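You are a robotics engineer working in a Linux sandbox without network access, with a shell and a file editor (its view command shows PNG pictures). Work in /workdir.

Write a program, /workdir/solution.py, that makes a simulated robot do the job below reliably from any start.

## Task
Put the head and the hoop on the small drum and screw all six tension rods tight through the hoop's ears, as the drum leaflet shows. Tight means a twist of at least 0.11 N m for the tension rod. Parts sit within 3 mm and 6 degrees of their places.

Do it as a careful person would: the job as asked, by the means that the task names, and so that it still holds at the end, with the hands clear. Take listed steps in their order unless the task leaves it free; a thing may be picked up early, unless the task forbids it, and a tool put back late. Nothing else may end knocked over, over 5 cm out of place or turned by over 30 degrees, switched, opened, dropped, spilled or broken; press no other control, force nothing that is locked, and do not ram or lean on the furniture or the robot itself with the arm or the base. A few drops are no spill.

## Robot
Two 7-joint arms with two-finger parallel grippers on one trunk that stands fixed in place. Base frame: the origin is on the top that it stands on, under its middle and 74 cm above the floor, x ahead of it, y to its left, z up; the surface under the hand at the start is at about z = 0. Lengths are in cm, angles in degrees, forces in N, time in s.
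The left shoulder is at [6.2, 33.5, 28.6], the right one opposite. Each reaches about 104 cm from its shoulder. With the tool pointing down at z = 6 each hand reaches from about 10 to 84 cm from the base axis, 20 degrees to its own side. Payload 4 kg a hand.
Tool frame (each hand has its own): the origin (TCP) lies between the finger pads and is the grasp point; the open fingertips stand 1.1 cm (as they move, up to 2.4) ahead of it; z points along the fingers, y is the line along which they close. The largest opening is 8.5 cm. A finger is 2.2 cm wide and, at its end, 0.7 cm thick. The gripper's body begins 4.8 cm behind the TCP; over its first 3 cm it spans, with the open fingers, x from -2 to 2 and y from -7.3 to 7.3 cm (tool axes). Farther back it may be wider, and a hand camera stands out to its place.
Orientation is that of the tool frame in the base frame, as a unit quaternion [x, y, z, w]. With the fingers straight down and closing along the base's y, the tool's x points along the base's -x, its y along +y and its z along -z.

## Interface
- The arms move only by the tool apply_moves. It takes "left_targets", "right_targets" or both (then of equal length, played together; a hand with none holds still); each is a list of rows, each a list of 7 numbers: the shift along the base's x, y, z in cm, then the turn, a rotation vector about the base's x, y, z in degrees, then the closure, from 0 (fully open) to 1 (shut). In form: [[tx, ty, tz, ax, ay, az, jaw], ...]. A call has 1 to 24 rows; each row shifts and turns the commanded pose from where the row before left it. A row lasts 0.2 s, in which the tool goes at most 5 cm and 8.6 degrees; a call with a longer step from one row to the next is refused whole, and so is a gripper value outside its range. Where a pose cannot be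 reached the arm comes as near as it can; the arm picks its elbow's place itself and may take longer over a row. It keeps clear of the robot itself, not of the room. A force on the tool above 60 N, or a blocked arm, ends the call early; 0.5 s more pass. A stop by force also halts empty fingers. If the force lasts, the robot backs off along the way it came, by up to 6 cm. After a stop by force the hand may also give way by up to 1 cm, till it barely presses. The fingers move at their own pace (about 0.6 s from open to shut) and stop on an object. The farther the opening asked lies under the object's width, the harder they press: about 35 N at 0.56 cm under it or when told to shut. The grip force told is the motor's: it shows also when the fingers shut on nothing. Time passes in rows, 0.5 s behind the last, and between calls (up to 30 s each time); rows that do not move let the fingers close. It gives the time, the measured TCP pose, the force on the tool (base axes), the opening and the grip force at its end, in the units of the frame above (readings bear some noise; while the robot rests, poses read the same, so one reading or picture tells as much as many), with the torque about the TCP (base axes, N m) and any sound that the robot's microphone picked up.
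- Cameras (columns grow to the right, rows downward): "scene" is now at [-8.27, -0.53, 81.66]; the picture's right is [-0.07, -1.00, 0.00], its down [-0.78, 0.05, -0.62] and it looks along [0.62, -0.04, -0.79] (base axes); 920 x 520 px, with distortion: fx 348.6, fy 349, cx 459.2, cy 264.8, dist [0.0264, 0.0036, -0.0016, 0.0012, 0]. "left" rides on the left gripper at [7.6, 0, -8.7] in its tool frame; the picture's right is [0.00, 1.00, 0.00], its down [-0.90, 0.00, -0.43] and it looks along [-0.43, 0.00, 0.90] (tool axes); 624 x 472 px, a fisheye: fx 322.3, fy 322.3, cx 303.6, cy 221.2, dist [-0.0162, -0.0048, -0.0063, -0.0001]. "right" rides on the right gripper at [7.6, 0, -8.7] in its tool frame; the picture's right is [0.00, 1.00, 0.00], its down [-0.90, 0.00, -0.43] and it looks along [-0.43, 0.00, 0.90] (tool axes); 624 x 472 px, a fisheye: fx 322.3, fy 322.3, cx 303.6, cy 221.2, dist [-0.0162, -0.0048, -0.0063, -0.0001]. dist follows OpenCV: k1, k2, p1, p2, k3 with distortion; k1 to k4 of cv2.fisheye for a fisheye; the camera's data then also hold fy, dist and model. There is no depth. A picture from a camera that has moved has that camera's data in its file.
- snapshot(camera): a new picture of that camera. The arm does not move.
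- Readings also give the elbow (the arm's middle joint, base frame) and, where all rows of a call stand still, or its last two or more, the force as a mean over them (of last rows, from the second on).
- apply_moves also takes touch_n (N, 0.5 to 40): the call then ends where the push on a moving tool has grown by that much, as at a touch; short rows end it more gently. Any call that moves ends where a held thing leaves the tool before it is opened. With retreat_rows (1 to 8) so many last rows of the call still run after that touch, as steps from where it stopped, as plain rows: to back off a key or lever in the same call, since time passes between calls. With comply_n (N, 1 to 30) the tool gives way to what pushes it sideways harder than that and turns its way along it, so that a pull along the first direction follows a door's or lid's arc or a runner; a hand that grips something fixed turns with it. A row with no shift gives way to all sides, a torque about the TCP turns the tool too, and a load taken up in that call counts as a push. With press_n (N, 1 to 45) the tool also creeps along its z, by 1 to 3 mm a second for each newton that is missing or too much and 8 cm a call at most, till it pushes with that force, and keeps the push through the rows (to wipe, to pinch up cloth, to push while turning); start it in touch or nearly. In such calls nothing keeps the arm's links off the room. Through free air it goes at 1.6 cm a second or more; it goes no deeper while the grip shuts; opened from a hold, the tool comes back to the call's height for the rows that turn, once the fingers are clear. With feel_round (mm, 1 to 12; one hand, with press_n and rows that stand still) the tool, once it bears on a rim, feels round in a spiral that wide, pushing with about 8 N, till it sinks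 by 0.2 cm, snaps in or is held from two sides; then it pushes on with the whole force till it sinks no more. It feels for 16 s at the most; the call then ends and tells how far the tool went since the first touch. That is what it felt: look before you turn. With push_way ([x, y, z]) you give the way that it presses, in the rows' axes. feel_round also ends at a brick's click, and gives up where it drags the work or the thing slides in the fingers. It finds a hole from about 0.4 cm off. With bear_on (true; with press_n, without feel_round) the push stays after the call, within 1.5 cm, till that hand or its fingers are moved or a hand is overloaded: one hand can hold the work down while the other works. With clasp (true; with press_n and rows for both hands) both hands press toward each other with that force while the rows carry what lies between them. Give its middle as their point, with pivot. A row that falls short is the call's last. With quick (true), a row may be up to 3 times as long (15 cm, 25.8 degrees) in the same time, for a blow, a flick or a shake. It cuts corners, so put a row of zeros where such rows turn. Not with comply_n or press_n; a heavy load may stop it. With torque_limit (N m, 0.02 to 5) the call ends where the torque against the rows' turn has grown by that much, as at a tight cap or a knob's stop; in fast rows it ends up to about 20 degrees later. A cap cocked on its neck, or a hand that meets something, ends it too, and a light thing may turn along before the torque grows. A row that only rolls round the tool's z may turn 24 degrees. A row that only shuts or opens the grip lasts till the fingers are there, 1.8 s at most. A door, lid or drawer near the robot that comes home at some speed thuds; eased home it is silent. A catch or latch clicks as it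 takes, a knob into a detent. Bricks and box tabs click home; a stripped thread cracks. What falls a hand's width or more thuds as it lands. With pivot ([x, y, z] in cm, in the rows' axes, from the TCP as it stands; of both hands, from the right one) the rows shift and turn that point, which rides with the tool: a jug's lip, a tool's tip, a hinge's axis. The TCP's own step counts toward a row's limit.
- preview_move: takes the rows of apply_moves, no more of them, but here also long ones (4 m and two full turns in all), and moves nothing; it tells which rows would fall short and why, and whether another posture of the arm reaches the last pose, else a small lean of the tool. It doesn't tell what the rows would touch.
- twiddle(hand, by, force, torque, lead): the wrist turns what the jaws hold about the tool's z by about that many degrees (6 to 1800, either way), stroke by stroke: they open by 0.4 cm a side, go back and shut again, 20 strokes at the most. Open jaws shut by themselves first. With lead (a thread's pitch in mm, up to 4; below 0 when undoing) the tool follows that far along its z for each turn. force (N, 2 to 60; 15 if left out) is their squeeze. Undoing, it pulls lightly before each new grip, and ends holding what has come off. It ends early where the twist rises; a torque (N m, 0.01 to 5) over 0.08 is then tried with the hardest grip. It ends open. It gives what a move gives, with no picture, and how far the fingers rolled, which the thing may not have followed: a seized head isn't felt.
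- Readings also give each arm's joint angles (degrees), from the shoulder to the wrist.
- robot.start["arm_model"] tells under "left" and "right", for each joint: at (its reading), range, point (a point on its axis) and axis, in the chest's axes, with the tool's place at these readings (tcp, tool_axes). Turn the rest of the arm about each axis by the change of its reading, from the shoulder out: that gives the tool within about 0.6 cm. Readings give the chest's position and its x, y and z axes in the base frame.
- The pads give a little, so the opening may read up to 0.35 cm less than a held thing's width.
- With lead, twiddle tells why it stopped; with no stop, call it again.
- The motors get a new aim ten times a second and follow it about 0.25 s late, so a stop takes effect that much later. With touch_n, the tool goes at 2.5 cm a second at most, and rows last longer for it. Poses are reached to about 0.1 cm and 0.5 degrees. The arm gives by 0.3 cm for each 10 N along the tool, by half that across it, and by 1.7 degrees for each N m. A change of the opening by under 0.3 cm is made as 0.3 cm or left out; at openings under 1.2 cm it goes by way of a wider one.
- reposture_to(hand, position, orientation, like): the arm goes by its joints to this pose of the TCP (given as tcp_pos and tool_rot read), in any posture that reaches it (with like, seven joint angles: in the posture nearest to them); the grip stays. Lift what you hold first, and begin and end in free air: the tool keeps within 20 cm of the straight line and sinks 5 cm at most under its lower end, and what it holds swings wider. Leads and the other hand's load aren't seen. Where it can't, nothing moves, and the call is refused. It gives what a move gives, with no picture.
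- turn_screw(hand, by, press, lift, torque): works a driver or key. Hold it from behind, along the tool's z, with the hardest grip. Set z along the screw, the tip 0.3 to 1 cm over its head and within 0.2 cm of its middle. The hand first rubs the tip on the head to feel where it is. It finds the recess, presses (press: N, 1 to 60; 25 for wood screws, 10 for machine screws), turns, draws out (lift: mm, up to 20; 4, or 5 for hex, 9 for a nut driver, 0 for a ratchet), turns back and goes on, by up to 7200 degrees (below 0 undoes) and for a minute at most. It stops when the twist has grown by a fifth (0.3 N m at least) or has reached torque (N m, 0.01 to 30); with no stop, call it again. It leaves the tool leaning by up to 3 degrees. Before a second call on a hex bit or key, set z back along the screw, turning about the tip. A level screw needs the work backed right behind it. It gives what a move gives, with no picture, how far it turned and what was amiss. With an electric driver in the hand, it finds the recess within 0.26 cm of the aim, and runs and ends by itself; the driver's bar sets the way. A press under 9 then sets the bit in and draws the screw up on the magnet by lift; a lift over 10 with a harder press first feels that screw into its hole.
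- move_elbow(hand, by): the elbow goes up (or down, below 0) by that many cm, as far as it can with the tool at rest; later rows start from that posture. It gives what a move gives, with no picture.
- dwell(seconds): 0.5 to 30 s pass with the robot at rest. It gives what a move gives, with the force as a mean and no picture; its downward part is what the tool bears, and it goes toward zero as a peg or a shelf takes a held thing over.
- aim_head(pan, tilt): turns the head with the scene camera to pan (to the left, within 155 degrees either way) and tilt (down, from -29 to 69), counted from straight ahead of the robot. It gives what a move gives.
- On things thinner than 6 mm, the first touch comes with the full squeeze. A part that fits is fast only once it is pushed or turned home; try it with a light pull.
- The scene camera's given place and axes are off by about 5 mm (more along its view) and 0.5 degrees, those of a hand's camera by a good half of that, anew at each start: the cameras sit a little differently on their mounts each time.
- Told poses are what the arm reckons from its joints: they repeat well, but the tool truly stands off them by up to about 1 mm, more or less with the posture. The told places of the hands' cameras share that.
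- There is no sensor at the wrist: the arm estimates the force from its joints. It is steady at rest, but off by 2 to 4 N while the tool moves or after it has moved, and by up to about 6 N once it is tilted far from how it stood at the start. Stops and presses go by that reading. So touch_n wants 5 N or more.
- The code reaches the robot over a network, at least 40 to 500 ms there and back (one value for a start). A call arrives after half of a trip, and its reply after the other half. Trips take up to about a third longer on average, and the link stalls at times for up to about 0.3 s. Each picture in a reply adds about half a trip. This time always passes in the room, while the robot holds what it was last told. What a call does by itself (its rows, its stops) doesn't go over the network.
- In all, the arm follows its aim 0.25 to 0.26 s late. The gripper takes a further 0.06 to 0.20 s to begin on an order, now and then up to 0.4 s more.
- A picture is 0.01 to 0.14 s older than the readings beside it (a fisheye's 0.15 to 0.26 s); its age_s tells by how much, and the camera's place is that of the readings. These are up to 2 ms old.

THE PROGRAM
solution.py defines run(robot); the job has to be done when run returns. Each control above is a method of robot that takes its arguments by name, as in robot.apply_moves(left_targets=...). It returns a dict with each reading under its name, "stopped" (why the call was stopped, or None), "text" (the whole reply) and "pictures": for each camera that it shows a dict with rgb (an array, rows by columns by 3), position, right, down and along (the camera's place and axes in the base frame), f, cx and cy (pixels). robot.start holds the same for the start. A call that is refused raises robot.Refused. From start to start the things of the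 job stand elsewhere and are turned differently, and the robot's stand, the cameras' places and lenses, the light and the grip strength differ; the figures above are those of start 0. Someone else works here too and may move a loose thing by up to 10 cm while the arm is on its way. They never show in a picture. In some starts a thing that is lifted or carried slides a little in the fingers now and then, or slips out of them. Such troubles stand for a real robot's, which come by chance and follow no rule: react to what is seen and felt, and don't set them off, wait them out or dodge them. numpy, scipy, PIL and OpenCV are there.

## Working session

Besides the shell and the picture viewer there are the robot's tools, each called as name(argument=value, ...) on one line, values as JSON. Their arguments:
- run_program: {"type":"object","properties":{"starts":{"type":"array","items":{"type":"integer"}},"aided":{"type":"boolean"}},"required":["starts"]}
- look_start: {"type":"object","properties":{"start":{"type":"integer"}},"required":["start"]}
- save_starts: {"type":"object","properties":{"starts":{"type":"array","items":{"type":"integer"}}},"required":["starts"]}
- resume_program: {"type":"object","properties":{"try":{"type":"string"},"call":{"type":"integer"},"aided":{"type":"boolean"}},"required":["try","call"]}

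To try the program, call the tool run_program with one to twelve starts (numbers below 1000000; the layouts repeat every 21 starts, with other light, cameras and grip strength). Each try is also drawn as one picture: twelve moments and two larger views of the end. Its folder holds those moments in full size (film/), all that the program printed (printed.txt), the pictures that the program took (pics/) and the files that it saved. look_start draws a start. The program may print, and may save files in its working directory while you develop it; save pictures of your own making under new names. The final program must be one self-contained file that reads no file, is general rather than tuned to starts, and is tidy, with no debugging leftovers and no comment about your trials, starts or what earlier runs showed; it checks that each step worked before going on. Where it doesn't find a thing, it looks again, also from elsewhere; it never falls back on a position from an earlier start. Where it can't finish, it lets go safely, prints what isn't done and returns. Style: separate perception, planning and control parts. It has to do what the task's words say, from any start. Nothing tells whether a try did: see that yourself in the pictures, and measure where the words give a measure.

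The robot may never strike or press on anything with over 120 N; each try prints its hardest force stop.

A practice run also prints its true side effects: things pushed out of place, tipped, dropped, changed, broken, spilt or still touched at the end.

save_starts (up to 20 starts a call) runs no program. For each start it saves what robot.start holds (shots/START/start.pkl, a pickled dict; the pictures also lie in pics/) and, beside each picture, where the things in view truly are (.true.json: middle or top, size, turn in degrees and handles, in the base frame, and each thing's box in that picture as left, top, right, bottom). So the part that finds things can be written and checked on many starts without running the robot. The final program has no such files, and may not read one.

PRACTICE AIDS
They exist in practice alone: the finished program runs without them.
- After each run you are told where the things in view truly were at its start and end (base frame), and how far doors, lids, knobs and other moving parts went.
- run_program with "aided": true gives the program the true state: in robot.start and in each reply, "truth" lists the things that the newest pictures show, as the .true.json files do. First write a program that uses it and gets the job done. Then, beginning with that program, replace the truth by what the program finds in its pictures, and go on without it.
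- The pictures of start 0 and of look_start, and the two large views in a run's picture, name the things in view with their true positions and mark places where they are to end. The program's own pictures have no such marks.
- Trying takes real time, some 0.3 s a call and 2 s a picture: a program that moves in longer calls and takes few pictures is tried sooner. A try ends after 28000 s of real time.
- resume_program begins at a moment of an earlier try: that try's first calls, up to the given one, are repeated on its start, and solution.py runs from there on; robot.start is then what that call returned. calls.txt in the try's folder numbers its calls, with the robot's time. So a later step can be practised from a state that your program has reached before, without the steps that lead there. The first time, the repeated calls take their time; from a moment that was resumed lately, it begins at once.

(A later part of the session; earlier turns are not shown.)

run_program(starts=[16,20,42,46,47,48,49,50,52,54,56,59])

```text
start 16: the simulator could not run this start; take another

start 20: the program ran to its end; ended at 1145 s after 605 calls; force stops 0; side effects: none; picture: runs/029_start20/film.png
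truly, at the start (base frame, cm): drum head middle [42.0, -32.0, 4.5], turned 90.0 degrees; drum hoop middle [42.0, 19.0, 2.1], turned 90.0 degrees; tension rod middle [58.8, -21.5, 4.7], turned -180.0 degrees; tension rod middle [58.8, -28.0, 4.7], turned -180.0 degrees; tension rod middle [58.8, -34.5, 4.7], turned -180.0 degrees; tension rod middle [58.8, 8.5, 4.7], turned -180.0 degrees; tension rod middle [58.8, 15.0, 4.7], turned -180.0 degrees; tension rod middle [58.8, 21.5, 4.7], turned -180.0 degrees; small drum shell middle [45.0, -6.5, 5.3], turned 90.0 degrees; small drum tray middle [47.0, -6.5, 2.5], turned 90.0 degrees; drum leaflet middle [17.1, -2.2, 13.3], turned 92.0 degrees
truly, at the end (base frame, cm): drum head middle [45.1, -6.3, 9.0], turned 86.0 degrees; drum hoop middle [45.1, -6.3, 10.1], turned 86.0 degrees; tension rod middle [44.5, -15.6, 9.6], turned 86.0 degrees; tension rod middle [52.9, -11.5, 9.6], turned 86.0 degrees; tension rod middle [36.8, -10.4, 9.6], turned 86.0 degrees; tension rod middle [45.8, 3.0, 9.6], turned -94.0 degrees; tension rod middle [53.5, -2.2, 9.6], turned -94.0 degrees; tension rod middle [37.5, -1.1, 9.6], turned -93.0 degrees; small drum shell middle [45.2, -6.3, 5.3], turned 86.0 degrees; small drum tray middle [47.0, -6.5, 2.5], turned 90.0 degrees; drum leaflet middle [17.1, -2.2, 13.3], turned 92.0 degrees; reel deck zero button middle [54.2, -72.5, 15.4], slid to -0.0 (shut 0.0, open 0.2)
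truly, parts that move: reel deck zero button slides from 0 (shut) to 2 (open) mm: -0 at the start, -0 to -0 on the way, -0 at the end; reel deck stop button slides from 0 (shut) to 2 (open) mm: -0 at the start, -0 to -0 on the way, -0 at the end; reel deck play button slides from 0 (shut) to 2 (open) mm: -0 at the start, -0 to -0 on the way, -0 at the end; reel deck wind button slides from 0 (shut) to 2 (open) mm: -0 at the start, -0 to -0 on the way, -0 at the end; reel deck rewind button slides from 0 (shut) to 2 (open) mm: -0 at the start, -0 to -0 on the way, -0 at the end
Rod 1 is tight: it has borne 0.44 N m.
Rod 2 is tight: it has borne 0.43 N m.
Rod 3 is tight: it has borne 0.37 N m.
Rod 4 is tight: it has borne 0.84 N m.
Rod 5 is tight: it has borne 0.55 N m.
Rod 6 is tight: it has borne 0.54 N m.
The drum is assembled.

start 42: the program ran to its end; ended at 1318 s after 608 calls; force stops 0; side effects: none; picture: runs/029_start42/film.png
truly, at the start (base frame, cm): drum head middle [47.0, -27.0, 4.5], turned 90.0 degrees; drum hoop middle [47.0, 24.0, 2.1], turned 90.0 degrees; tension rod middle [63.8, -16.5, 4.7], turned -180.0 degrees; tension rod middle [63.8, -23.0, 4.7], turned -180.0 degrees; tension rod middle [63.8, -29.5, 4.7], turned -180.0 degrees; tension rod middle [63.8, 13.5, 4.7], turned -180.0 degrees; tension rod middle [63.8, 20.0, 4.7], turned -180.0 degrees; tension rod middle [63.8, 26.5, 4.7], turned -180.0 degrees; small drum shell middle [50.0, -1.5, 5.3], turned 90.0 degrees; small drum tray middle [52.0, -1.5, 2.5], turned 90.0 degrees; drum leaflet middle [19.0, -2.2, 13.3], turned 84.0 degrees
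truly, at the end (base frame, cm): drum head middle [49.7, -1.8, 9.0], turned 80.0 degrees; drum hoop middle [49.7, -1.8, 10.1], turned 81.0 degrees; tension rod middle [48.1, -11.0, 9.6], turned 80.0 degrees; tension rod middle [56.8, -7.8, 9.6], turned 79.0 degrees; tension rod middle [41.0, -5.0, 9.6], turned 80.0 degrees; tension rod middle [51.3, 7.3, 9.6], turned -100.0 degrees; tension rod middle [58.4, 1.4, 9.6], turned -101.0 degrees; tension rod middle [42.6, 4.2, 9.6], turned -100.0 degrees; small drum shell middle [49.7, -1.8, 5.3], turned 80.0 degrees; small drum tray middle [52.0, -1.5, 2.5], turned 90.0 degrees; reel deck zero button middle [59.2, -67.5, 15.4], slid to -0.0 (shut 0.0, open 0.2)
truly, parts that move: reel deck zero button slides from 0 (shut) to 2 (open) mm: -0 at the start, -0 to -0 on the way, -0 at the end; reel deck stop button slides from 0 (shut) to 2 (open) mm: -0 at the start, -0 to -0 on the way, -0 at the end; reel deck rewind button slides from 0 (shut) to 2 (open) mm: -0 at the start, -0 to -0 on the way, -0 at the end
Rod 1 is tight: it has borne 0.65 N m.
Rod 2 is tight: it has borne 0.59 N m.
Rod 3 is tight: it has borne 0.64 N m.
Rod 4 is tight: it has borne 0.55 N m.
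Rod 5 is tight: it has borne 0.64 N m.
Rod 6 is tight: it has borne 0.66 N m.
The drum is assembled.

start 46: the program ran to its end; ended at 1202 s after 602 calls; force stops 0; side effects: none; picture: runs/029_start46/film.png
truly, at the start (base frame, cm): drum head middle [42.0, -32.0, 4.5], turned 90.0 degrees; drum hoop middle [42.0, 19.0, 2.1], turned 90.0 degrees; tension rod middle [58.8, -21.5, 4.7], turned -180.0 degrees; tension rod middle [58.8, -28.0, 4.7], turned -180.0 degrees; tension rod middle [58.8, -34.5, 4.7], turned -180.0 degrees; tension rod middle [58.8, 8.5, 4.7], turned -180.0 degrees; tension rod middle [58.8, 15.0, 4.7], turned -180.0 degrees; tension rod middle [58.8, 21.5, 4.7], turned -180.0 degrees; small drum shell middle [45.0, -6.5, 5.3], turned 90.0 degrees; small drum tray middle [47.0, -6.5, 2.5], turned 90.0 degrees; drum leaflet middle [18.4, -3.1, 13.3], turned 92.0 degrees
truly, at the end (base frame, cm): drum head middle [45.1, -6.4, 9.0], turned 85.0 degrees; drum hoop middle [45.0, -6.4, 10.1], turned 84.0 degrees; tension rod middle [44.1, -15.6, 9.6], turned 84.0 degrees; tension rod middle [52.6, -11.8, 9.6], turned 84.0 degrees; tension rod middle [36.6, -10.2, 9.6], turned 84.0 degrees; tension rod middle [46.0, 2.9, 9.6], turned -96.0 degrees; tension rod middle [53.6, -2.6, 9.6], turned -95.0 degrees; tension rod middle [37.5, -0.9, 9.6], turned -96.0 degrees; small drum shell middle [45.1, -6.4, 5.3], turned 84.0 degrees; small drum tray middle [47.0, -6.5, 2.5], turned 90.0 degrees; drum leaflet middle [18.4, -3.1, 13.3], turned 92.0 degrees; reel deck zero button middle [54.2, -72.5, 15.4], slid to -0.0 (shut 0.0, open 0.2)
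truly, parts that move: reel deck zero button slides from 0 (shut) to 2 (open) mm: -0 at the start, -0 to -0 on the way, -0 at the end; reel deck stop button slides from 0 (shut) to 2 (open) mm: -0 at the start, -0 to -0 on the way, -0 at the end; reel deck play button slides from 0 (shut) to 2 (open) mm: -0 at the start, -0 to -0 on the way, -0 at the end; reel deck wind button slides from 0 (shut) to 2 (open) mm: -0 at the start, -0 to -0 on the way, -0 at the end; reel deck rewind button slides from 0 (shut) to 2 (open) mm: -0 at the start, -0 to -0 on the way, -0 at the end
Rod 1 is tight: it has borne 0.51 N m.
Rod 2 is tight: it has borne 0.50 N m.
Rod 3 is tight: it has borne 0.59 N m.
Rod 4 is tight: it has borne 0.48 N m.
Rod 5 is tight: it has borne 0.56 N m.
Rod 6 is tight: it has borne 0.52 N m.
The drum is assembled.

start 47: the program ran to its end; ended at 1283 s after 623 calls; force stops 0; side effects: none; picture: runs/029_start47/film.png
truly, at the start (base frame, cm): drum head middle [47.0, -17.0, 4.5], turned 90.0 degrees; drum hoop middle [47.0, 34.0, 2.1], turned 90.0 degrees; tension rod middle [63.8, -6.5, 4.7], turned -180.0 degrees; tension rod middle [63.8, -13.0, 4.7], turned -180.0 degrees; tension rod middle [63.8, -19.5, 4.7], turned -180.0 degrees; tension rod middle [63.8, 23.5, 4.7], turned -180.0 degrees; tension rod middle [63.8, 30.0, 4.7], turned -180.0 degrees; tension rod middle [63.8, 36.5, 4.7], turned -180.0 degrees; small drum shell middle [50.0, 8.5, 5.3], turned 90.0 degrees; small drum tray middle [52.0, 8.5, 2.5], turned 90.0 degrees; drum leaflet middle [19.9, 0.9, 13.3], turned 100.0 degrees
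truly, at the end (base frame, cm): drum head middle [50.1, 8.7, 9.0], turned 84.0 degrees; drum hoop middle [50.2, 8.7, 10.1], turned 85.0 degrees; tension rod middle [49.2, -0.6, 9.6], turned 84.0 degrees; tension rod middle [57.7, 3.2, 9.6], turned 85.0 degrees; tension rod middle [41.6, 4.8, 9.6], turned 84.0 degrees; tension rod middle [51.1, 17.9, 9.6], turned -96.0 degrees; tension rod middle [58.6, 12.4, 9.6], turned -96.0 degrees; tension rod middle [42.6, 14.1, 9.6], turned -96.0 degrees; small drum shell middle [50.1, 8.6, 5.3], turned 84.0 degrees; small drum tray middle [52.0, 8.5, 2.5], turned 90.0 degrees; drum leaflet middle [19.9, 0.9, 13.3], turned 100.0 degrees; reel deck zero button middle [59.2, -57.5, 15.4], slid to -0.0 (shut 0.0, open 0.2)
truly, parts that move: reel deck zero button slides from 0 (shut) to 2 (open) mm: -0 at the start, -0 to -0 on the way, -0 at the end; reel deck stop button slides from 0 (shut) to 2 (open) mm: -0 at the start, -0 to -0 on the way, -0 at the end; reel deck play button slides from 0 (shut) to 2 (open) mm: -0 at the start, -0 to -0 on the way, -0 at the end; reel deck wind button slides from 0 (shut) to 2 (open) mm: -0 at the start, -0 to -0 on the way, -0 at the end; reel deck rewind button slides from 0 (shut) to 2 (open) mm: -0 at the start, -0 to -0 on the way, -0 at the end
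Trouble while putting the hoop on: stopped in row 7 (left hand): the held thing left the tool; the commanded pose is now the measured one
Rod 1 is tight: it has borne 0.37 N m.
Rod 2 is tight: it has borne 0.42 N m.
Rod 3 is tight: it has borne 0.68 N m.
Rod 4 is tight: it has borne 0.46 N m.
Rod 5 is tight: it has borne 0.56 N m.
Rod 6 is tight: it has borne 0.47 N m.
The drum is assembled.

start 48: the program ran to its end; ended at 1151 s after 625 calls; force stops 0; side effects: none; picture: runs/029_start48/film.png
truly, at the start (base frame, cm): drum head middle [47.0, -37.0, 4.5], turned 90.0 degrees; drum hoop middle [47.0, 14.0, 2.1], turned 90.0 degrees; tension rod middle [63.8, -26.5, 4.7], turned -180.0 degrees; tension rod middle [63.8, -33.0, 4.7], turned -180.0 degrees; tension rod middle [63.8, -39.5, 4.7], turned -180.0 degrees; tension rod middle [63.8, 3.5, 4.7], turned -180.0 degrees; tension rod middle [63.8, 10.0, 4.7], turned -180.0 degrees; tension rod middle [63.8, 16.5, 4.7], turned -180.0 degrees; small drum shell middle [50.0, -11.5, 5.3], turned 90.0 degrees; small drum tray middle [52.0, -11.5, 2.5], turned 90.0 degrees; drum leaflet middle [19.4, -3.2, 13.3], turned 98.0 degrees; reel deck zero button middle [59.2, -77.5, 15.4], slid to -0.0 (shut 0.0, open 0.2)
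truly, at the end (base frame, cm): drum head middle [50.0, -11.3, 9.0], turned 85.0 degrees; drum hoop middle [50.1, -11.2, 10.1], turned 85.0 degrees; tension rod middle [49.3, -20.5, 9.6], turned 85.0 degrees; tension rod middle [57.7, -16.5, 9.6], turned 85.0 degrees; tension rod middle [41.7, -15.2, 9.6], turned 86.0 degrees; tension rod middle [50.9, -2.0, 9.6], turned -95.0 degrees; tension rod middle [58.5, -7.3, 9.6], turned -94.0 degrees; tension rod middle [42.5, -5.9, 9.6], turned -95.0 degrees; small drum shell middle [50.1, -11.2, 5.3], turned 85.0 degrees; small drum tray middle [52.0, -11.5, 2.5], turned 90.0 degrees; drum leaflet middle [19.4, -3.2, 13.3], turned 98.0 degrees; reel deck zero button middle [59.2, -77.5, 15.4], slid to -0.0 (shut 0.0, open 0.2)
truly, parts that move: reel deck zero button slides from 0 (shut) to 2 (open) mm: -0 at the start, -0 to -0 on the way, -0 at the end; reel deck stop button slides from 0 (shut) to 2 (open) mm: -0 at the start, -0 to -0 on the way, -0 at the end; reel deck play button slides from 0 (shut) to 2 (open) mm: -0 at the start, -0 to -0 on the way, -0 at the end; reel deck wind button slides from 0 (shut) to 2 (open) mm: -0 at the start, -0 to -0 on the way, -0 at the end; reel deck rewind button slides from 0 (shut) to 2 (open) mm: -0 at the start, -0 to -0 on the way, -0 at the end
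Rod 1 is tight: it has borne 0.46 N m.
Rod 2 is tight: it has borne 0.37 N m.
Rod 3 is tight: it has borne 0.41 N m.
Rod 4 is tight: it has borne 0.52 N m.
Rod 5 is tight: it has borne 0.39 N m.
Rod 6 is tight: it has borne 0.59 N m.
The drum is assembled.

start 49: the program ran to its end; ended at 1284 s after 601 calls; force stops 0; side effects: none; picture: runs/029_start49/film.png
truly, at the start (base frame, cm): drum head middle [42.0, -32.0, 4.5], turned 90.0 degrees; drum hoop middle [42.0, 19.0, 2.1], turned 90.0 degrees; tension rod middle [58.8, -21.5, 4.7], turned -180.0 degrees; tension rod middle [58.8, -28.0, 4.7], turned -180.0 degrees; tension rod middle [58.8, -34.5, 4.7], turned -180.0 degrees; tension rod middle [58.8, 8.5, 4.7], turned -180.0 degrees; tension rod middle [58.8, 15.0, 4.7], turned -180.0 degrees; tension rod middle [58.8, 21.5, 4.7], turned -180.0 degrees; small drum shell middle [45.0, -6.5, 5.3], turned 90.0 degrees; small drum tray middle [47.0, -6.5, 2.5], turned 90.0 degrees; drum leaflet middle [16.4, -1.6, 13.3], turned 92.0 degrees
truly, at the end (base frame, cm): drum head middle [44.9, -6.6, 9.0], turned 85.0 degrees; drum hoop middle [44.9, -6.6, 10.1], turned 85.0 degrees; tension rod middle [44.0, -15.8, 9.6], turned 84.0 degrees; tension rod middle [52.5, -12.0, 9.6], turned 85.0 degrees; tension rod middle [36.4, -10.4, 9.6], turned 84.0 degrees; tension rod middle [45.8, 2.7, 9.6], turned -96.0 degrees; tension rod middle [53.4, -2.7, 9.6], turned -96.0 degrees; tension rod middle [37.4, -1.1, 9.6], turned -96.0 degrees; small drum shell middle [44.9, -6.6, 5.3], turned 84.0 degrees; small drum tray middle [47.0, -6.5, 2.5], turned 90.0 degrees; drum leaflet middle [16.4, -1.6, 13.3], turned 92.0 degrees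; reel deck zero button middle [54.2, -72.5, 15.4], slid to -0.0 (shut 0.0, open 0.2)
truly, parts that move: reel deck zero button slides from 0 (shut) to 2 (open) mm: -0 at the start, -0 to -0 on the way, -0 at the end; reel deck stop button slides from 0 (shut) to 2 (open) mm: -0 at the start, -0 to -0 on the way, -0 at the end; reel deck play button slides from 0 (shut) to 2 (open) mm: -0 at the start, -0 to -0 on the way, -0 at the end; reel deck wind button slides from 0 (shut) to 2 (open) mm: -0 at the start, -0 to -0 on the way, -0 at the end; reel deck rewind button slides from 0 (shut) to 2 (open) mm: -0 at the start, -0 to -0 on the way, -0 at the end
Rod 1 is tight: it has borne 0.54 N m.
Rod 2 is tight: it has borne 0.53 N m.
Rod 3 is tight: it has borne 0.46 N m.
Rod 4 is tight: it has borne 0.60 N m.
Rod 5 is tight: it has borne 0.57 N m.
Rod 6 is tight: it has borne 0.78 N m.
The drum is assembled.

start 50: the program ran to its end; ended at 1213 s after 608 calls; force stops 0; side effects: none; picture: runs/029_start50/film.png
truly, at the start (base frame, cm): drum head middle [47.0, -27.0, 4.5], turned 90.0 degrees; drum hoop middle [47.0, 24.0, 2.1], turned 90.0 degrees; tension rod middle [63.8, -16.5, 4.7], turned -180.0 degrees; tension rod middle [63.8, -23.0, 4.7], turned -180.0 degrees; tension rod middle [63.8, -29.5, 4.7], turned -180.0 degrees; tension rod middle [63.8, 13.5, 4.7], turned -180.0 degrees; tension rod middle [63.8, 20.0, 4.7], turned -180.0 degrees; tension rod middle [63.8, 26.5, 4.7], turned -180.0 degrees; small drum shell middle [50.0, -1.5, 5.3], turned 90.0 degrees; small drum tray middle [52.0, -1.5, 2.5], turned 90.0 degrees; drum leaflet middle [21.3, -6.7, 13.3], turned 85.0 degrees
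truly, at the end (base frame, cm): drum head middle [50.0, -1.5, 9.0], turned 84.0 degrees; drum hoop middle [50.1, -1.5, 10.1], turned 84.0 degrees; tension rod middle [49.0, -10.8, 9.6], turned 84.0 degrees; tension rod middle [57.5, -7.0, 9.6], turned 84.0 degrees; tension rod middle [41.5, -5.3, 9.6], turned 84.0 degrees; tension rod middle [51.0, 7.7, 9.6], turned -97.0 degrees; tension rod middle [58.5, 2.2, 9.6], turned -96.0 degrees; tension rod middle [42.5, 3.9, 9.6], turned -96.0 degrees; small drum shell middle [50.0, -1.6, 5.3], turned 84.0 degrees; small drum tray middle [52.0, -1.5, 2.5], turned 90.0 degrees; drum leaflet middle [21.3, -6.7, 13.3], turned 85.0 degrees; reel deck zero button middle [59.2, -67.5, 15.4], slid to -0.0 (shut 0.0, open 0.2)
truly, parts that move: reel deck zero button slides from 0 (shut) to 2 (open) mm: -0 at the start, -0 to -0 on the way, -0 at the end; reel deck stop button slides from 0 (shut) to 2 (open) mm: -0 at the start, -0 to -0 on the way, -0 at the end; reel deck play button slides from 0 (shut) to 2 (open) mm: -0 at the start, -0 to -0 on the way, -0 at the end; reel deck wind button slides from 0 (shut) to 2 (open) mm: -0 at the start, -0 to -0 on the way, -0 at the end; reel deck rewind button slides from 0 (shut) to 2 (open) mm: -0 at the start, -0 to -0 on the way, -0 at the end
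Rod 1 is tight: it has borne 0.59 N m.
Rod 2 is tight: it has borne 0.45 N m.
Rod 3 is tight: it has borne 0.46 N m.
Rod 4 is tight: it has borne 0.54 N m.
Rod 5 is tight: it has borne 0.58 N m.
Rod 6 is tight: it has borne 0.57 N m.
The drum is assembled.

start 52: the program ran to its end; ended at 1137 s after 614 calls; force stops 0; side effects: none; picture: runs/029_start52/film.png
truly, at the start (base frame, cm): drum head middle [42.0, -32.0, 4.5], turned 90.0 degrees; drum hoop middle [42.0, 19.0, 2.1], turned 90.0 degrees; tension rod middle [58.8, -21.5, 4.7], turned -180.0 degrees; tension rod middle [58.8, -28.0, 4.7], turned -180.0 degrees; tension rod middle [58.8, -34.5, 4.7], turned -180.0 degrees; tension rod middle [58.8, 8.5, 4.7], turned -180.0 degrees; tension rod middle [58.8, 15.0, 4.7], turned -180.0 degrees; tension rod middle [58.8, 21.5, 4.7], turned -180.0 degrees; small drum shell middle [45.0, -6.5, 5.3], turned 90.0 degrees; small drum tray middle [47.0, -6.5, 2.5], turned 90.0 degrees; reel deck zero button middle [54.2, -72.5, 15.4], slid to -0.0 (shut 0.0, open 0.2); reel deck stop button middle [58.4, -72.5, 15.4], slid to -0.0 (shut 0.0, open 0.2); drum leaflet middle [16.8, -1.1, 13.3], turned 91.0 degrees; reel deck play button middle [62.6, -72.5, 15.4], slid to -0.0 (shut 0.0, open 0.2)
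truly, at the end (base frame, cm): drum head middle [45.0, -6.4, 9.0], turned 86.0 degrees; drum hoop middle [44.9, -6.4, 10.1], turned 86.0 degrees; tension rod middle [44.3, -15.7, 9.6], turned 86.0 degrees; tension rod middle [52.6, -11.6, 9.6], turned 86.0 degrees; tension rod middle [36.6, -10.5, 9.6], turned 86.0 degrees; tension rod middle [45.6, 2.9, 9.6], turned -93.0 degrees; tension rod middle [53.3, -2.4, 9.6], turned -94.0 degrees; tension rod middle [37.3, -1.2, 9.6], turned -94.0 degrees; small drum shell middle [44.9, -6.4, 5.3], turned 86.0 degrees; small drum tray middle [47.0, -6.5, 2.5], turned 90.0 degrees; drum leaflet middle [16.8, -1.1, 13.3], turned 91.0 degrees; reel deck zero button middle [54.2, -72.5, 15.4], slid to -0.0 (shut 0.0, open 0.2)
truly, parts that move: reel deck zero button slides from 0 (shut) to 2 (open) mm: -0 at the start, -0 to -0 on the way, -0 at the end; reel deck stop button slides from 0 (shut) to 2 (open) mm: -0 at the start, -0 to -0 on the way, -0 at the end; reel deck play button slides from 0 (shut) to 2 (open) mm: -0 at the start, -0 to -0 on the way, -0 at the end; reel deck wind button slides from 0 (shut) to 2 (open) mm: -0 at the start, -0 to -0 on the way, -0 at the end
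Trouble while putting the hoop on: the hoop is not where it was seen
Rod 1 is tight: it has borne 0.48 N m.
Rod 2 is tight: it has borne 0.53 N m.
Rod 3 is tight: it has borne 0.62 N m.
Rod 4 is tight: it has borne 0.71 N m.
Rod 5 is tight: it has borne 0.45 N m.
Rod 6 is tight: it has borne 0.52 N m.
The drum is assembled.

start 54: the program ran to its end; ended at 1170 s after 601 calls; force stops 0; side effects: none; picture: runs/029_start54/film.png
truly, at the start (base frame, cm): drum head middle [47.0, -27.0, 4.5], turned 90.0 degrees; drum hoop middle [47.0, 24.0, 2.1], turned 90.0 degrees; tension rod middle [63.8, -16.5, 4.7], turned -180.0 degrees; tension rod middle [63.8, -23.0, 4.7], turned -180.0 degrees; tension rod middle [63.8, -29.5, 4.7], turned -180.0 degrees; tension rod middle [63.8, 13.5, 4.7], turned -180.0 degrees; tension rod middle [63.8, 20.0, 4.7], turned -180.0 degrees; tension rod middle [63.8, 26.5, 4.7], turned -180.0 degrees; small drum shell middle [50.0, -1.5, 5.3], turned 90.0 degrees; drum leaflet middle [24.0, -8.6, 13.3], turned 89.0 degrees; small drum tray middle [52.0, -1.5, 2.5], turned 90.0 degrees
truly, at the end (base frame, cm): drum head middle [49.9, -1.6, 9.0], turned 84.0 degrees; drum hoop middle [49.9, -1.6, 10.1], turned 84.0 degrees; tension rod middle [49.0, -10.9, 9.6], turned 84.0 degrees; tension rod middle [57.5, -7.1, 9.6], turned 83.0 degrees; tension rod middle [41.5, -5.5, 9.6], turned 85.0 degrees; tension rod middle [50.9, 7.6, 9.6], turned -96.0 degrees; tension rod middle [58.5, 2.1, 9.6], turned -96.0 degrees; tension rod middle [42.4, 3.8, 9.6], turned -95.0 degrees; small drum shell middle [50.0, -1.7, 5.3], turned 84.0 degrees; small drum tray middle [52.0, -1.5, 2.5], turned 90.0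 degrees; drum leaflet middle [24.0, -8.6, 13.3], turned 89.0 degrees; reel deck zero button middle [59.2, -67.5, 15.4], slid to -0.0 (shut 0.0, open 0.2)
truly, parts that move: reel deck zero button slides from 0 (shut) to 2 (open) mm: -0 at the start, -0 to -0 on the way, -0 at the end; reel deck stop button slides from 0 (shut) to 2 (open) mm: -0 at the start, -0 to -0 on the way, -0 at the end; reel deck play button slides from 0 (shut) to 2 (open) mm: -0 at the start, -0 to -0 on the way, -0 at the end; reel deck wind button slides from 0 (shut) to 2 (open) mm: -0 at the start, -0 to -0 on the way, -0 at the end; reel deck rewind button slides from 0 (shut) to 2 (open) mm: -0 at the start, -0 to -0 on the way, -0 at the end
Rod 1 is tight: it has borne 0.33 N m.
Rod 2 is tight: it has borne 0.66 N m.
Rod 3 is tight: it has borne 0.60 N m.
Rod 4 is tight: it has borne 0.61 N m.
Rod 5 is tight: it has borne 0.58 N m.
Rod 6 is tight: it has borne 0.51 N m.
The drum is assembled.

start 56: the program ran to its end; ended at 1230 s after 685 calls; force stops 0; side effects: none; picture: runs/029_start56/film.png
truly, at the start (base frame, cm): drum head middle [47.0, -37.0, 4.5], turned 90.0 degrees; drum hoop middle [47.0, 14.0, 2.1], turned 90.0 degrees; tension rod middle [63.8, -26.5, 4.7], turned -180.0 degrees; tension rod middle [63.8, -33.0, 4.7], turned -180.0 degrees; tension rod middle [63.8, -39.5, 4.7], turned -180.0 degrees; tension rod middle [63.8, 3.5, 4.7], turned -180.0 degrees; tension rod middle [63.8, 10.0, 4.7], turned -180.0 degrees; tension rod middle [63.8, 16.5, 4.7], turned -180.0 degrees; small drum shell middle [50.0, -11.5, 5.3], turned 90.0 degrees; drum leaflet middle [20.5, -0.2, 13.3], turned 82.0 degrees; small drum tray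 middle [52.0, -11.5, 2.5], turned 90.0 degrees
truly, at the end (base frame, cm): drum head middle [50.4, -11.5, 9.0], turned 82.0 degrees; drum hoop middle [50.3, -11.5, 10.1], turned 81.0 degrees; tension rod middle [48.9, -20.7, 9.6], turned 81.0 degrees; tension rod middle [57.5, -17.3, 9.6], turned 82.0 degrees; tension rod middle [41.6, -14.8, 9.6], turned 80.0 degrees; tension rod middle [51.7, -2.3, 9.6], turned 62.0 degrees; tension rod middle [59.0, -8.1, 9.6], turned -99.0 degrees; tension rod middle [43.0, -5.6, 9.6], turned -99.0 degrees; small drum shell middle [50.3, -11.5, 5.3], turned 81.0 degrees; small drum tray middle [52.0, -11.5, 2.5], turned 90.0 degrees; drum leaflet middle [20.5, -0.2, 13.3], turned 82.0 degrees; reel deck zero button middle [59.2, -77.5, 15.4], slid to -0.0 (shut 0.0, open 0.2)
truly, parts that move: reel deck zero button slides from 0 (shut) to 2 (open) mm: -0 at the start, -0 to -0 on the way, -0 at the end; reel deck stop button slides from 0 (shut) to 2 (open) mm: -0 at the start, -0 to -0 on the way, -0 at the end; reel deck play button slides from 0 (shut) to 2 (open) mm: -0 at the start, -0 to -0 on the way, -0 at the end; reel deck wind button slides from 0 (shut) to 2 (open) mm: -0 at the start, -0 to -0 on the way, -0 at the end; reel deck rewind button slides from 0 (shut) to 2 (open) mm: -0 at the start, -0 to -0 on the way, -0 at the end
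Rod 1 is tight: it has borne 0.71 N m.
Rod 2 is tight: it has borne 0.71 N m.
Rod 3 is tight: it has borne 0.51 N m.
Rod 4 is tight: it has borne 0.76 N m.
Rod 5 is tight: it has borne 0.63 N m.
Rod 6 is tight: it has borne 0.61 N m.
The drum is assembled.

start 59: the program ran to its end; ended at 1159 s after 619 calls; force stops 0; side effects: none; picture: runs/029_start59/film.png
truly, at the start (base frame, cm): drum head middle [47.0, -32.0, 4.5], turned 90.0 degrees; drum hoop middle [47.0, 19.0, 2.1], turned 90.0 degrees; tension rod middle [63.8, -21.5, 4.7], turned -180.0 degrees; tension rod middle [63.8, -28.0, 4.7], turned -180.0 degrees; tension rod middle [63.8, -34.5, 4.7], turned -180.0 degrees; tension rod middle [63.8, 8.5, 4.7], turned -180.0 degrees; tension rod middle [63.8, 15.0, 4.7], turned -180.0 degrees; tension rod middle [63.8, 21.5, 4.7], turned -180.0 degrees; small drum shell middle [50.0, -6.5, 5.3], turned 90.0 degrees; drum leaflet middle [18.3, -3.7, 13.3], turned 95.0 degrees; small drum tray middle [52.0, -6.5, 2.5], turned 90.0 degrees
truly, at the end (base frame, cm): drum head middle [50.3, -6.4, 9.0], turned 86.0 degrees; drum hoop middle [50.3, -6.4, 10.1], turned 85.0 degrees; tension rod middle [49.4, -15.8, 9.6], turned 85.0 degrees; tension rod middle [57.9, -11.9, 9.6], turned 85.0 degrees; tension rod middle [41.8, -10.4, 9.6], turned 85.0 degrees; tension rod middle [51.1, 2.8, 9.6], turned -95.0 degrees; tension rod middle [58.7, -2.6, 9.6], turned -95.0 degrees; tension rod middle [42.7, -1.1, 9.6], turned -94.0 degrees; small drum shell middle [50.3, -6.5, 5.3], turned 85.0 degrees; small drum tray middle [52.0, -6.5, 2.5], turned 90.0 degrees; reel deck zero button middle [59.2, -72.5, 15.4], slid to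 -0.0 (shut 0.0, open 0.2)
truly, parts that move: reel deck zero button slides from 0 (shut) to 2 (open) mm: -0 at the start, -0 to -0 on the way, -0 at the end; reel deck stop button slides from 0 (shut) to 2 (open) mm: -0 at the start, -0 to -0 on the way, -0 at the end; reel deck play button slides from 0 (shut) to 2 (open) mm: -0 at the start, -0 to -0 on the way, -0 at the end; reel deck wind button slides from 0 (shut) to 2 (open) mm: -0 at the start, -0 to -0 on the way, -0 at the end; reel deck rewind button slides from 0 (shut) to 2 (open) mm: -0 at the start, -0 to -0 on the way, -0 at the end
Rod 1 is tight: it has borne 0.48 N m.
Rod 2 is tight: it has borne 0.58 N m.
Rod 3 is tight: it has borne 0.48 N m.
Rod 4 is tight: it has borne 0.48 N m.
Rod 5 is tight: it has borne 0.49 N m.
Rod 6 is tight: it has borne 0.37 N m.
The drum is assembled.
```

```bash
cd /workdir && cp solution.py dev/old/final_029.py && rm -rf dev/old/src_029 && cp -r src dev/old/src_029 && ls runs/029_start47 runs/029_start47/pics | head -70 | tr '\n' ' '; grep -n -i -B6 -A8 "left the tool" runs/029_start47/calls.txt | cut -c1-200 | head -40
```

```text
runs/029_start47: calls.txt film film.png pics printed.txt solution.py  runs/029_start47/pics: 000_left.json 000_left.png 000_right.json 000_right.png 000_scene.json 000_scene.png 007_left.json 007_left.png 012_left.json 012_left.png 016_left.json 016_left.png 020_left.json 020_left.png 025_right.json 025_right.png 029_right.json 029_right.png 033_right.json 033_right.png 037_right.json 037_right.png 044_left.json 044_left.png 046_right.json 046_right.png 055_left.json 055_left.png 057_right.json 057_right.png 061_left.json 061_left.png 063_right.json 063_right.png 067_left.json 067_left.png 069_right.json 069_right.png 081_left.json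 081_left.png 084_left.json 084_left.png 088_left.json 088_left.png 091_left.json 091_left.png 104_left.json 104_left.png 107_left.json 107_left.png 111_left.json 111_left.png 117_left.json 117_left.png 121_left.json 121_left.png 125_left.json 125_left.png 132_left.json 132_left.png 136_left.json 
```

View /workdir/runs/029_start56/film.png

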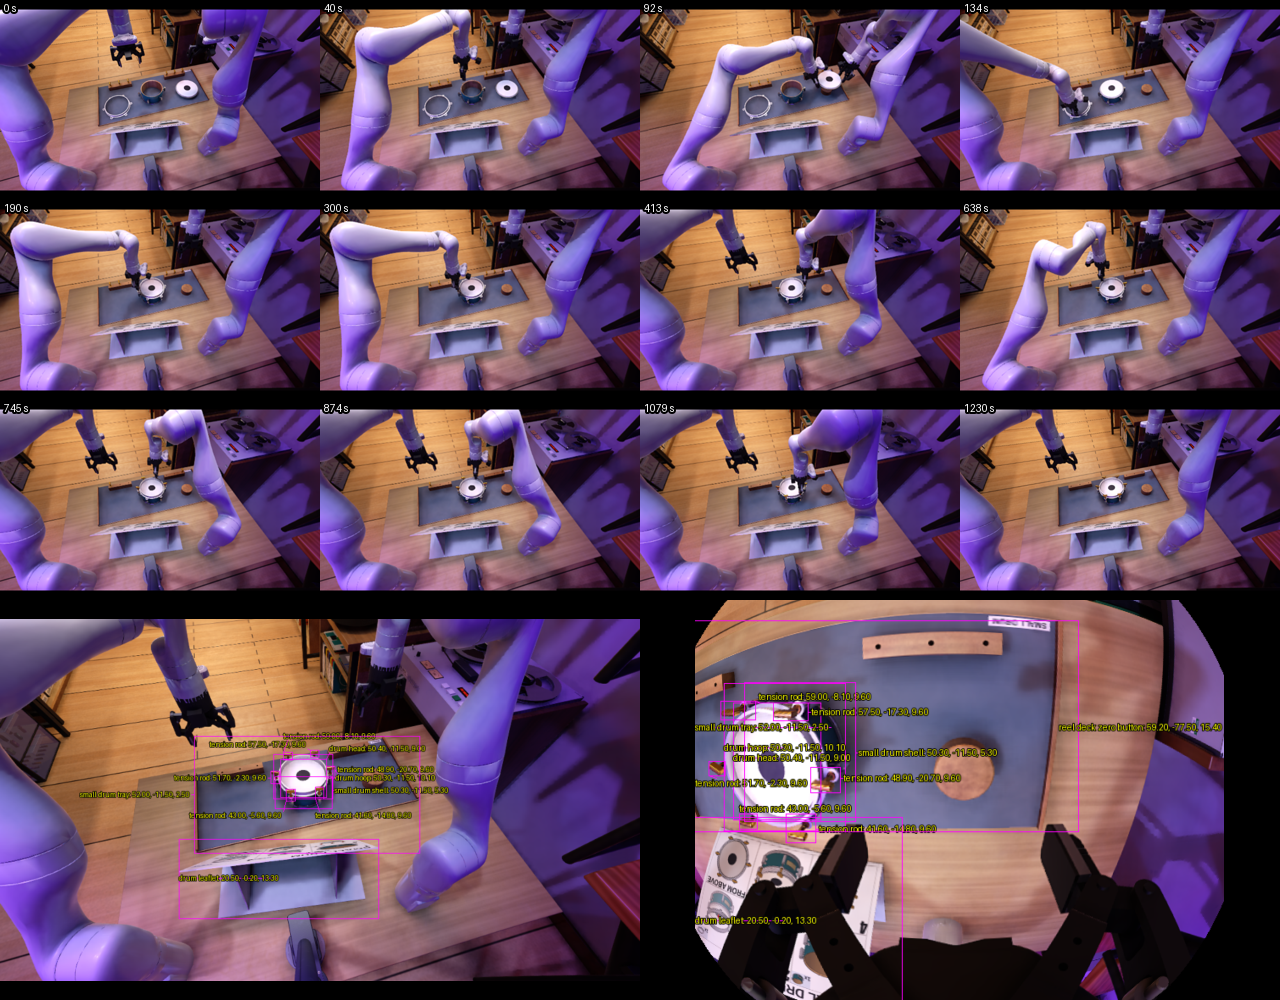

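```bash
cd /workdir && sed -n 92,104p runs/029_start47/calls.txt | cut -c1-260; python3 - <<'E'
from PIL import Image
ims=[Image.open(f'/workdir/runs/029_start47/pics/{n}_left.png').convert('RGB').resize((416,315)) for n in ('084','091','104')]
m=Image.new('RGB',(1248,315))
for i,im in enumerate(ims): m.paste(im,(416*i,0))
m.save('/workdir/dev/v_47.png')
E
```

```text
92 183.3 s dwell
93 183.5 s snapshot
94 184.9 s apply_moves
95 188.5 s apply_moves
96 189.7 s dwell
97 190.0 s snapshot
98 192.2 s apply_moves
99 193.4 s dwell
100 193.7 s snapshot
101 195.0 s apply_moves
102 196.6 s apply_moves
103 197.7 s apply_moves
104 199.5 s apply_moves
```

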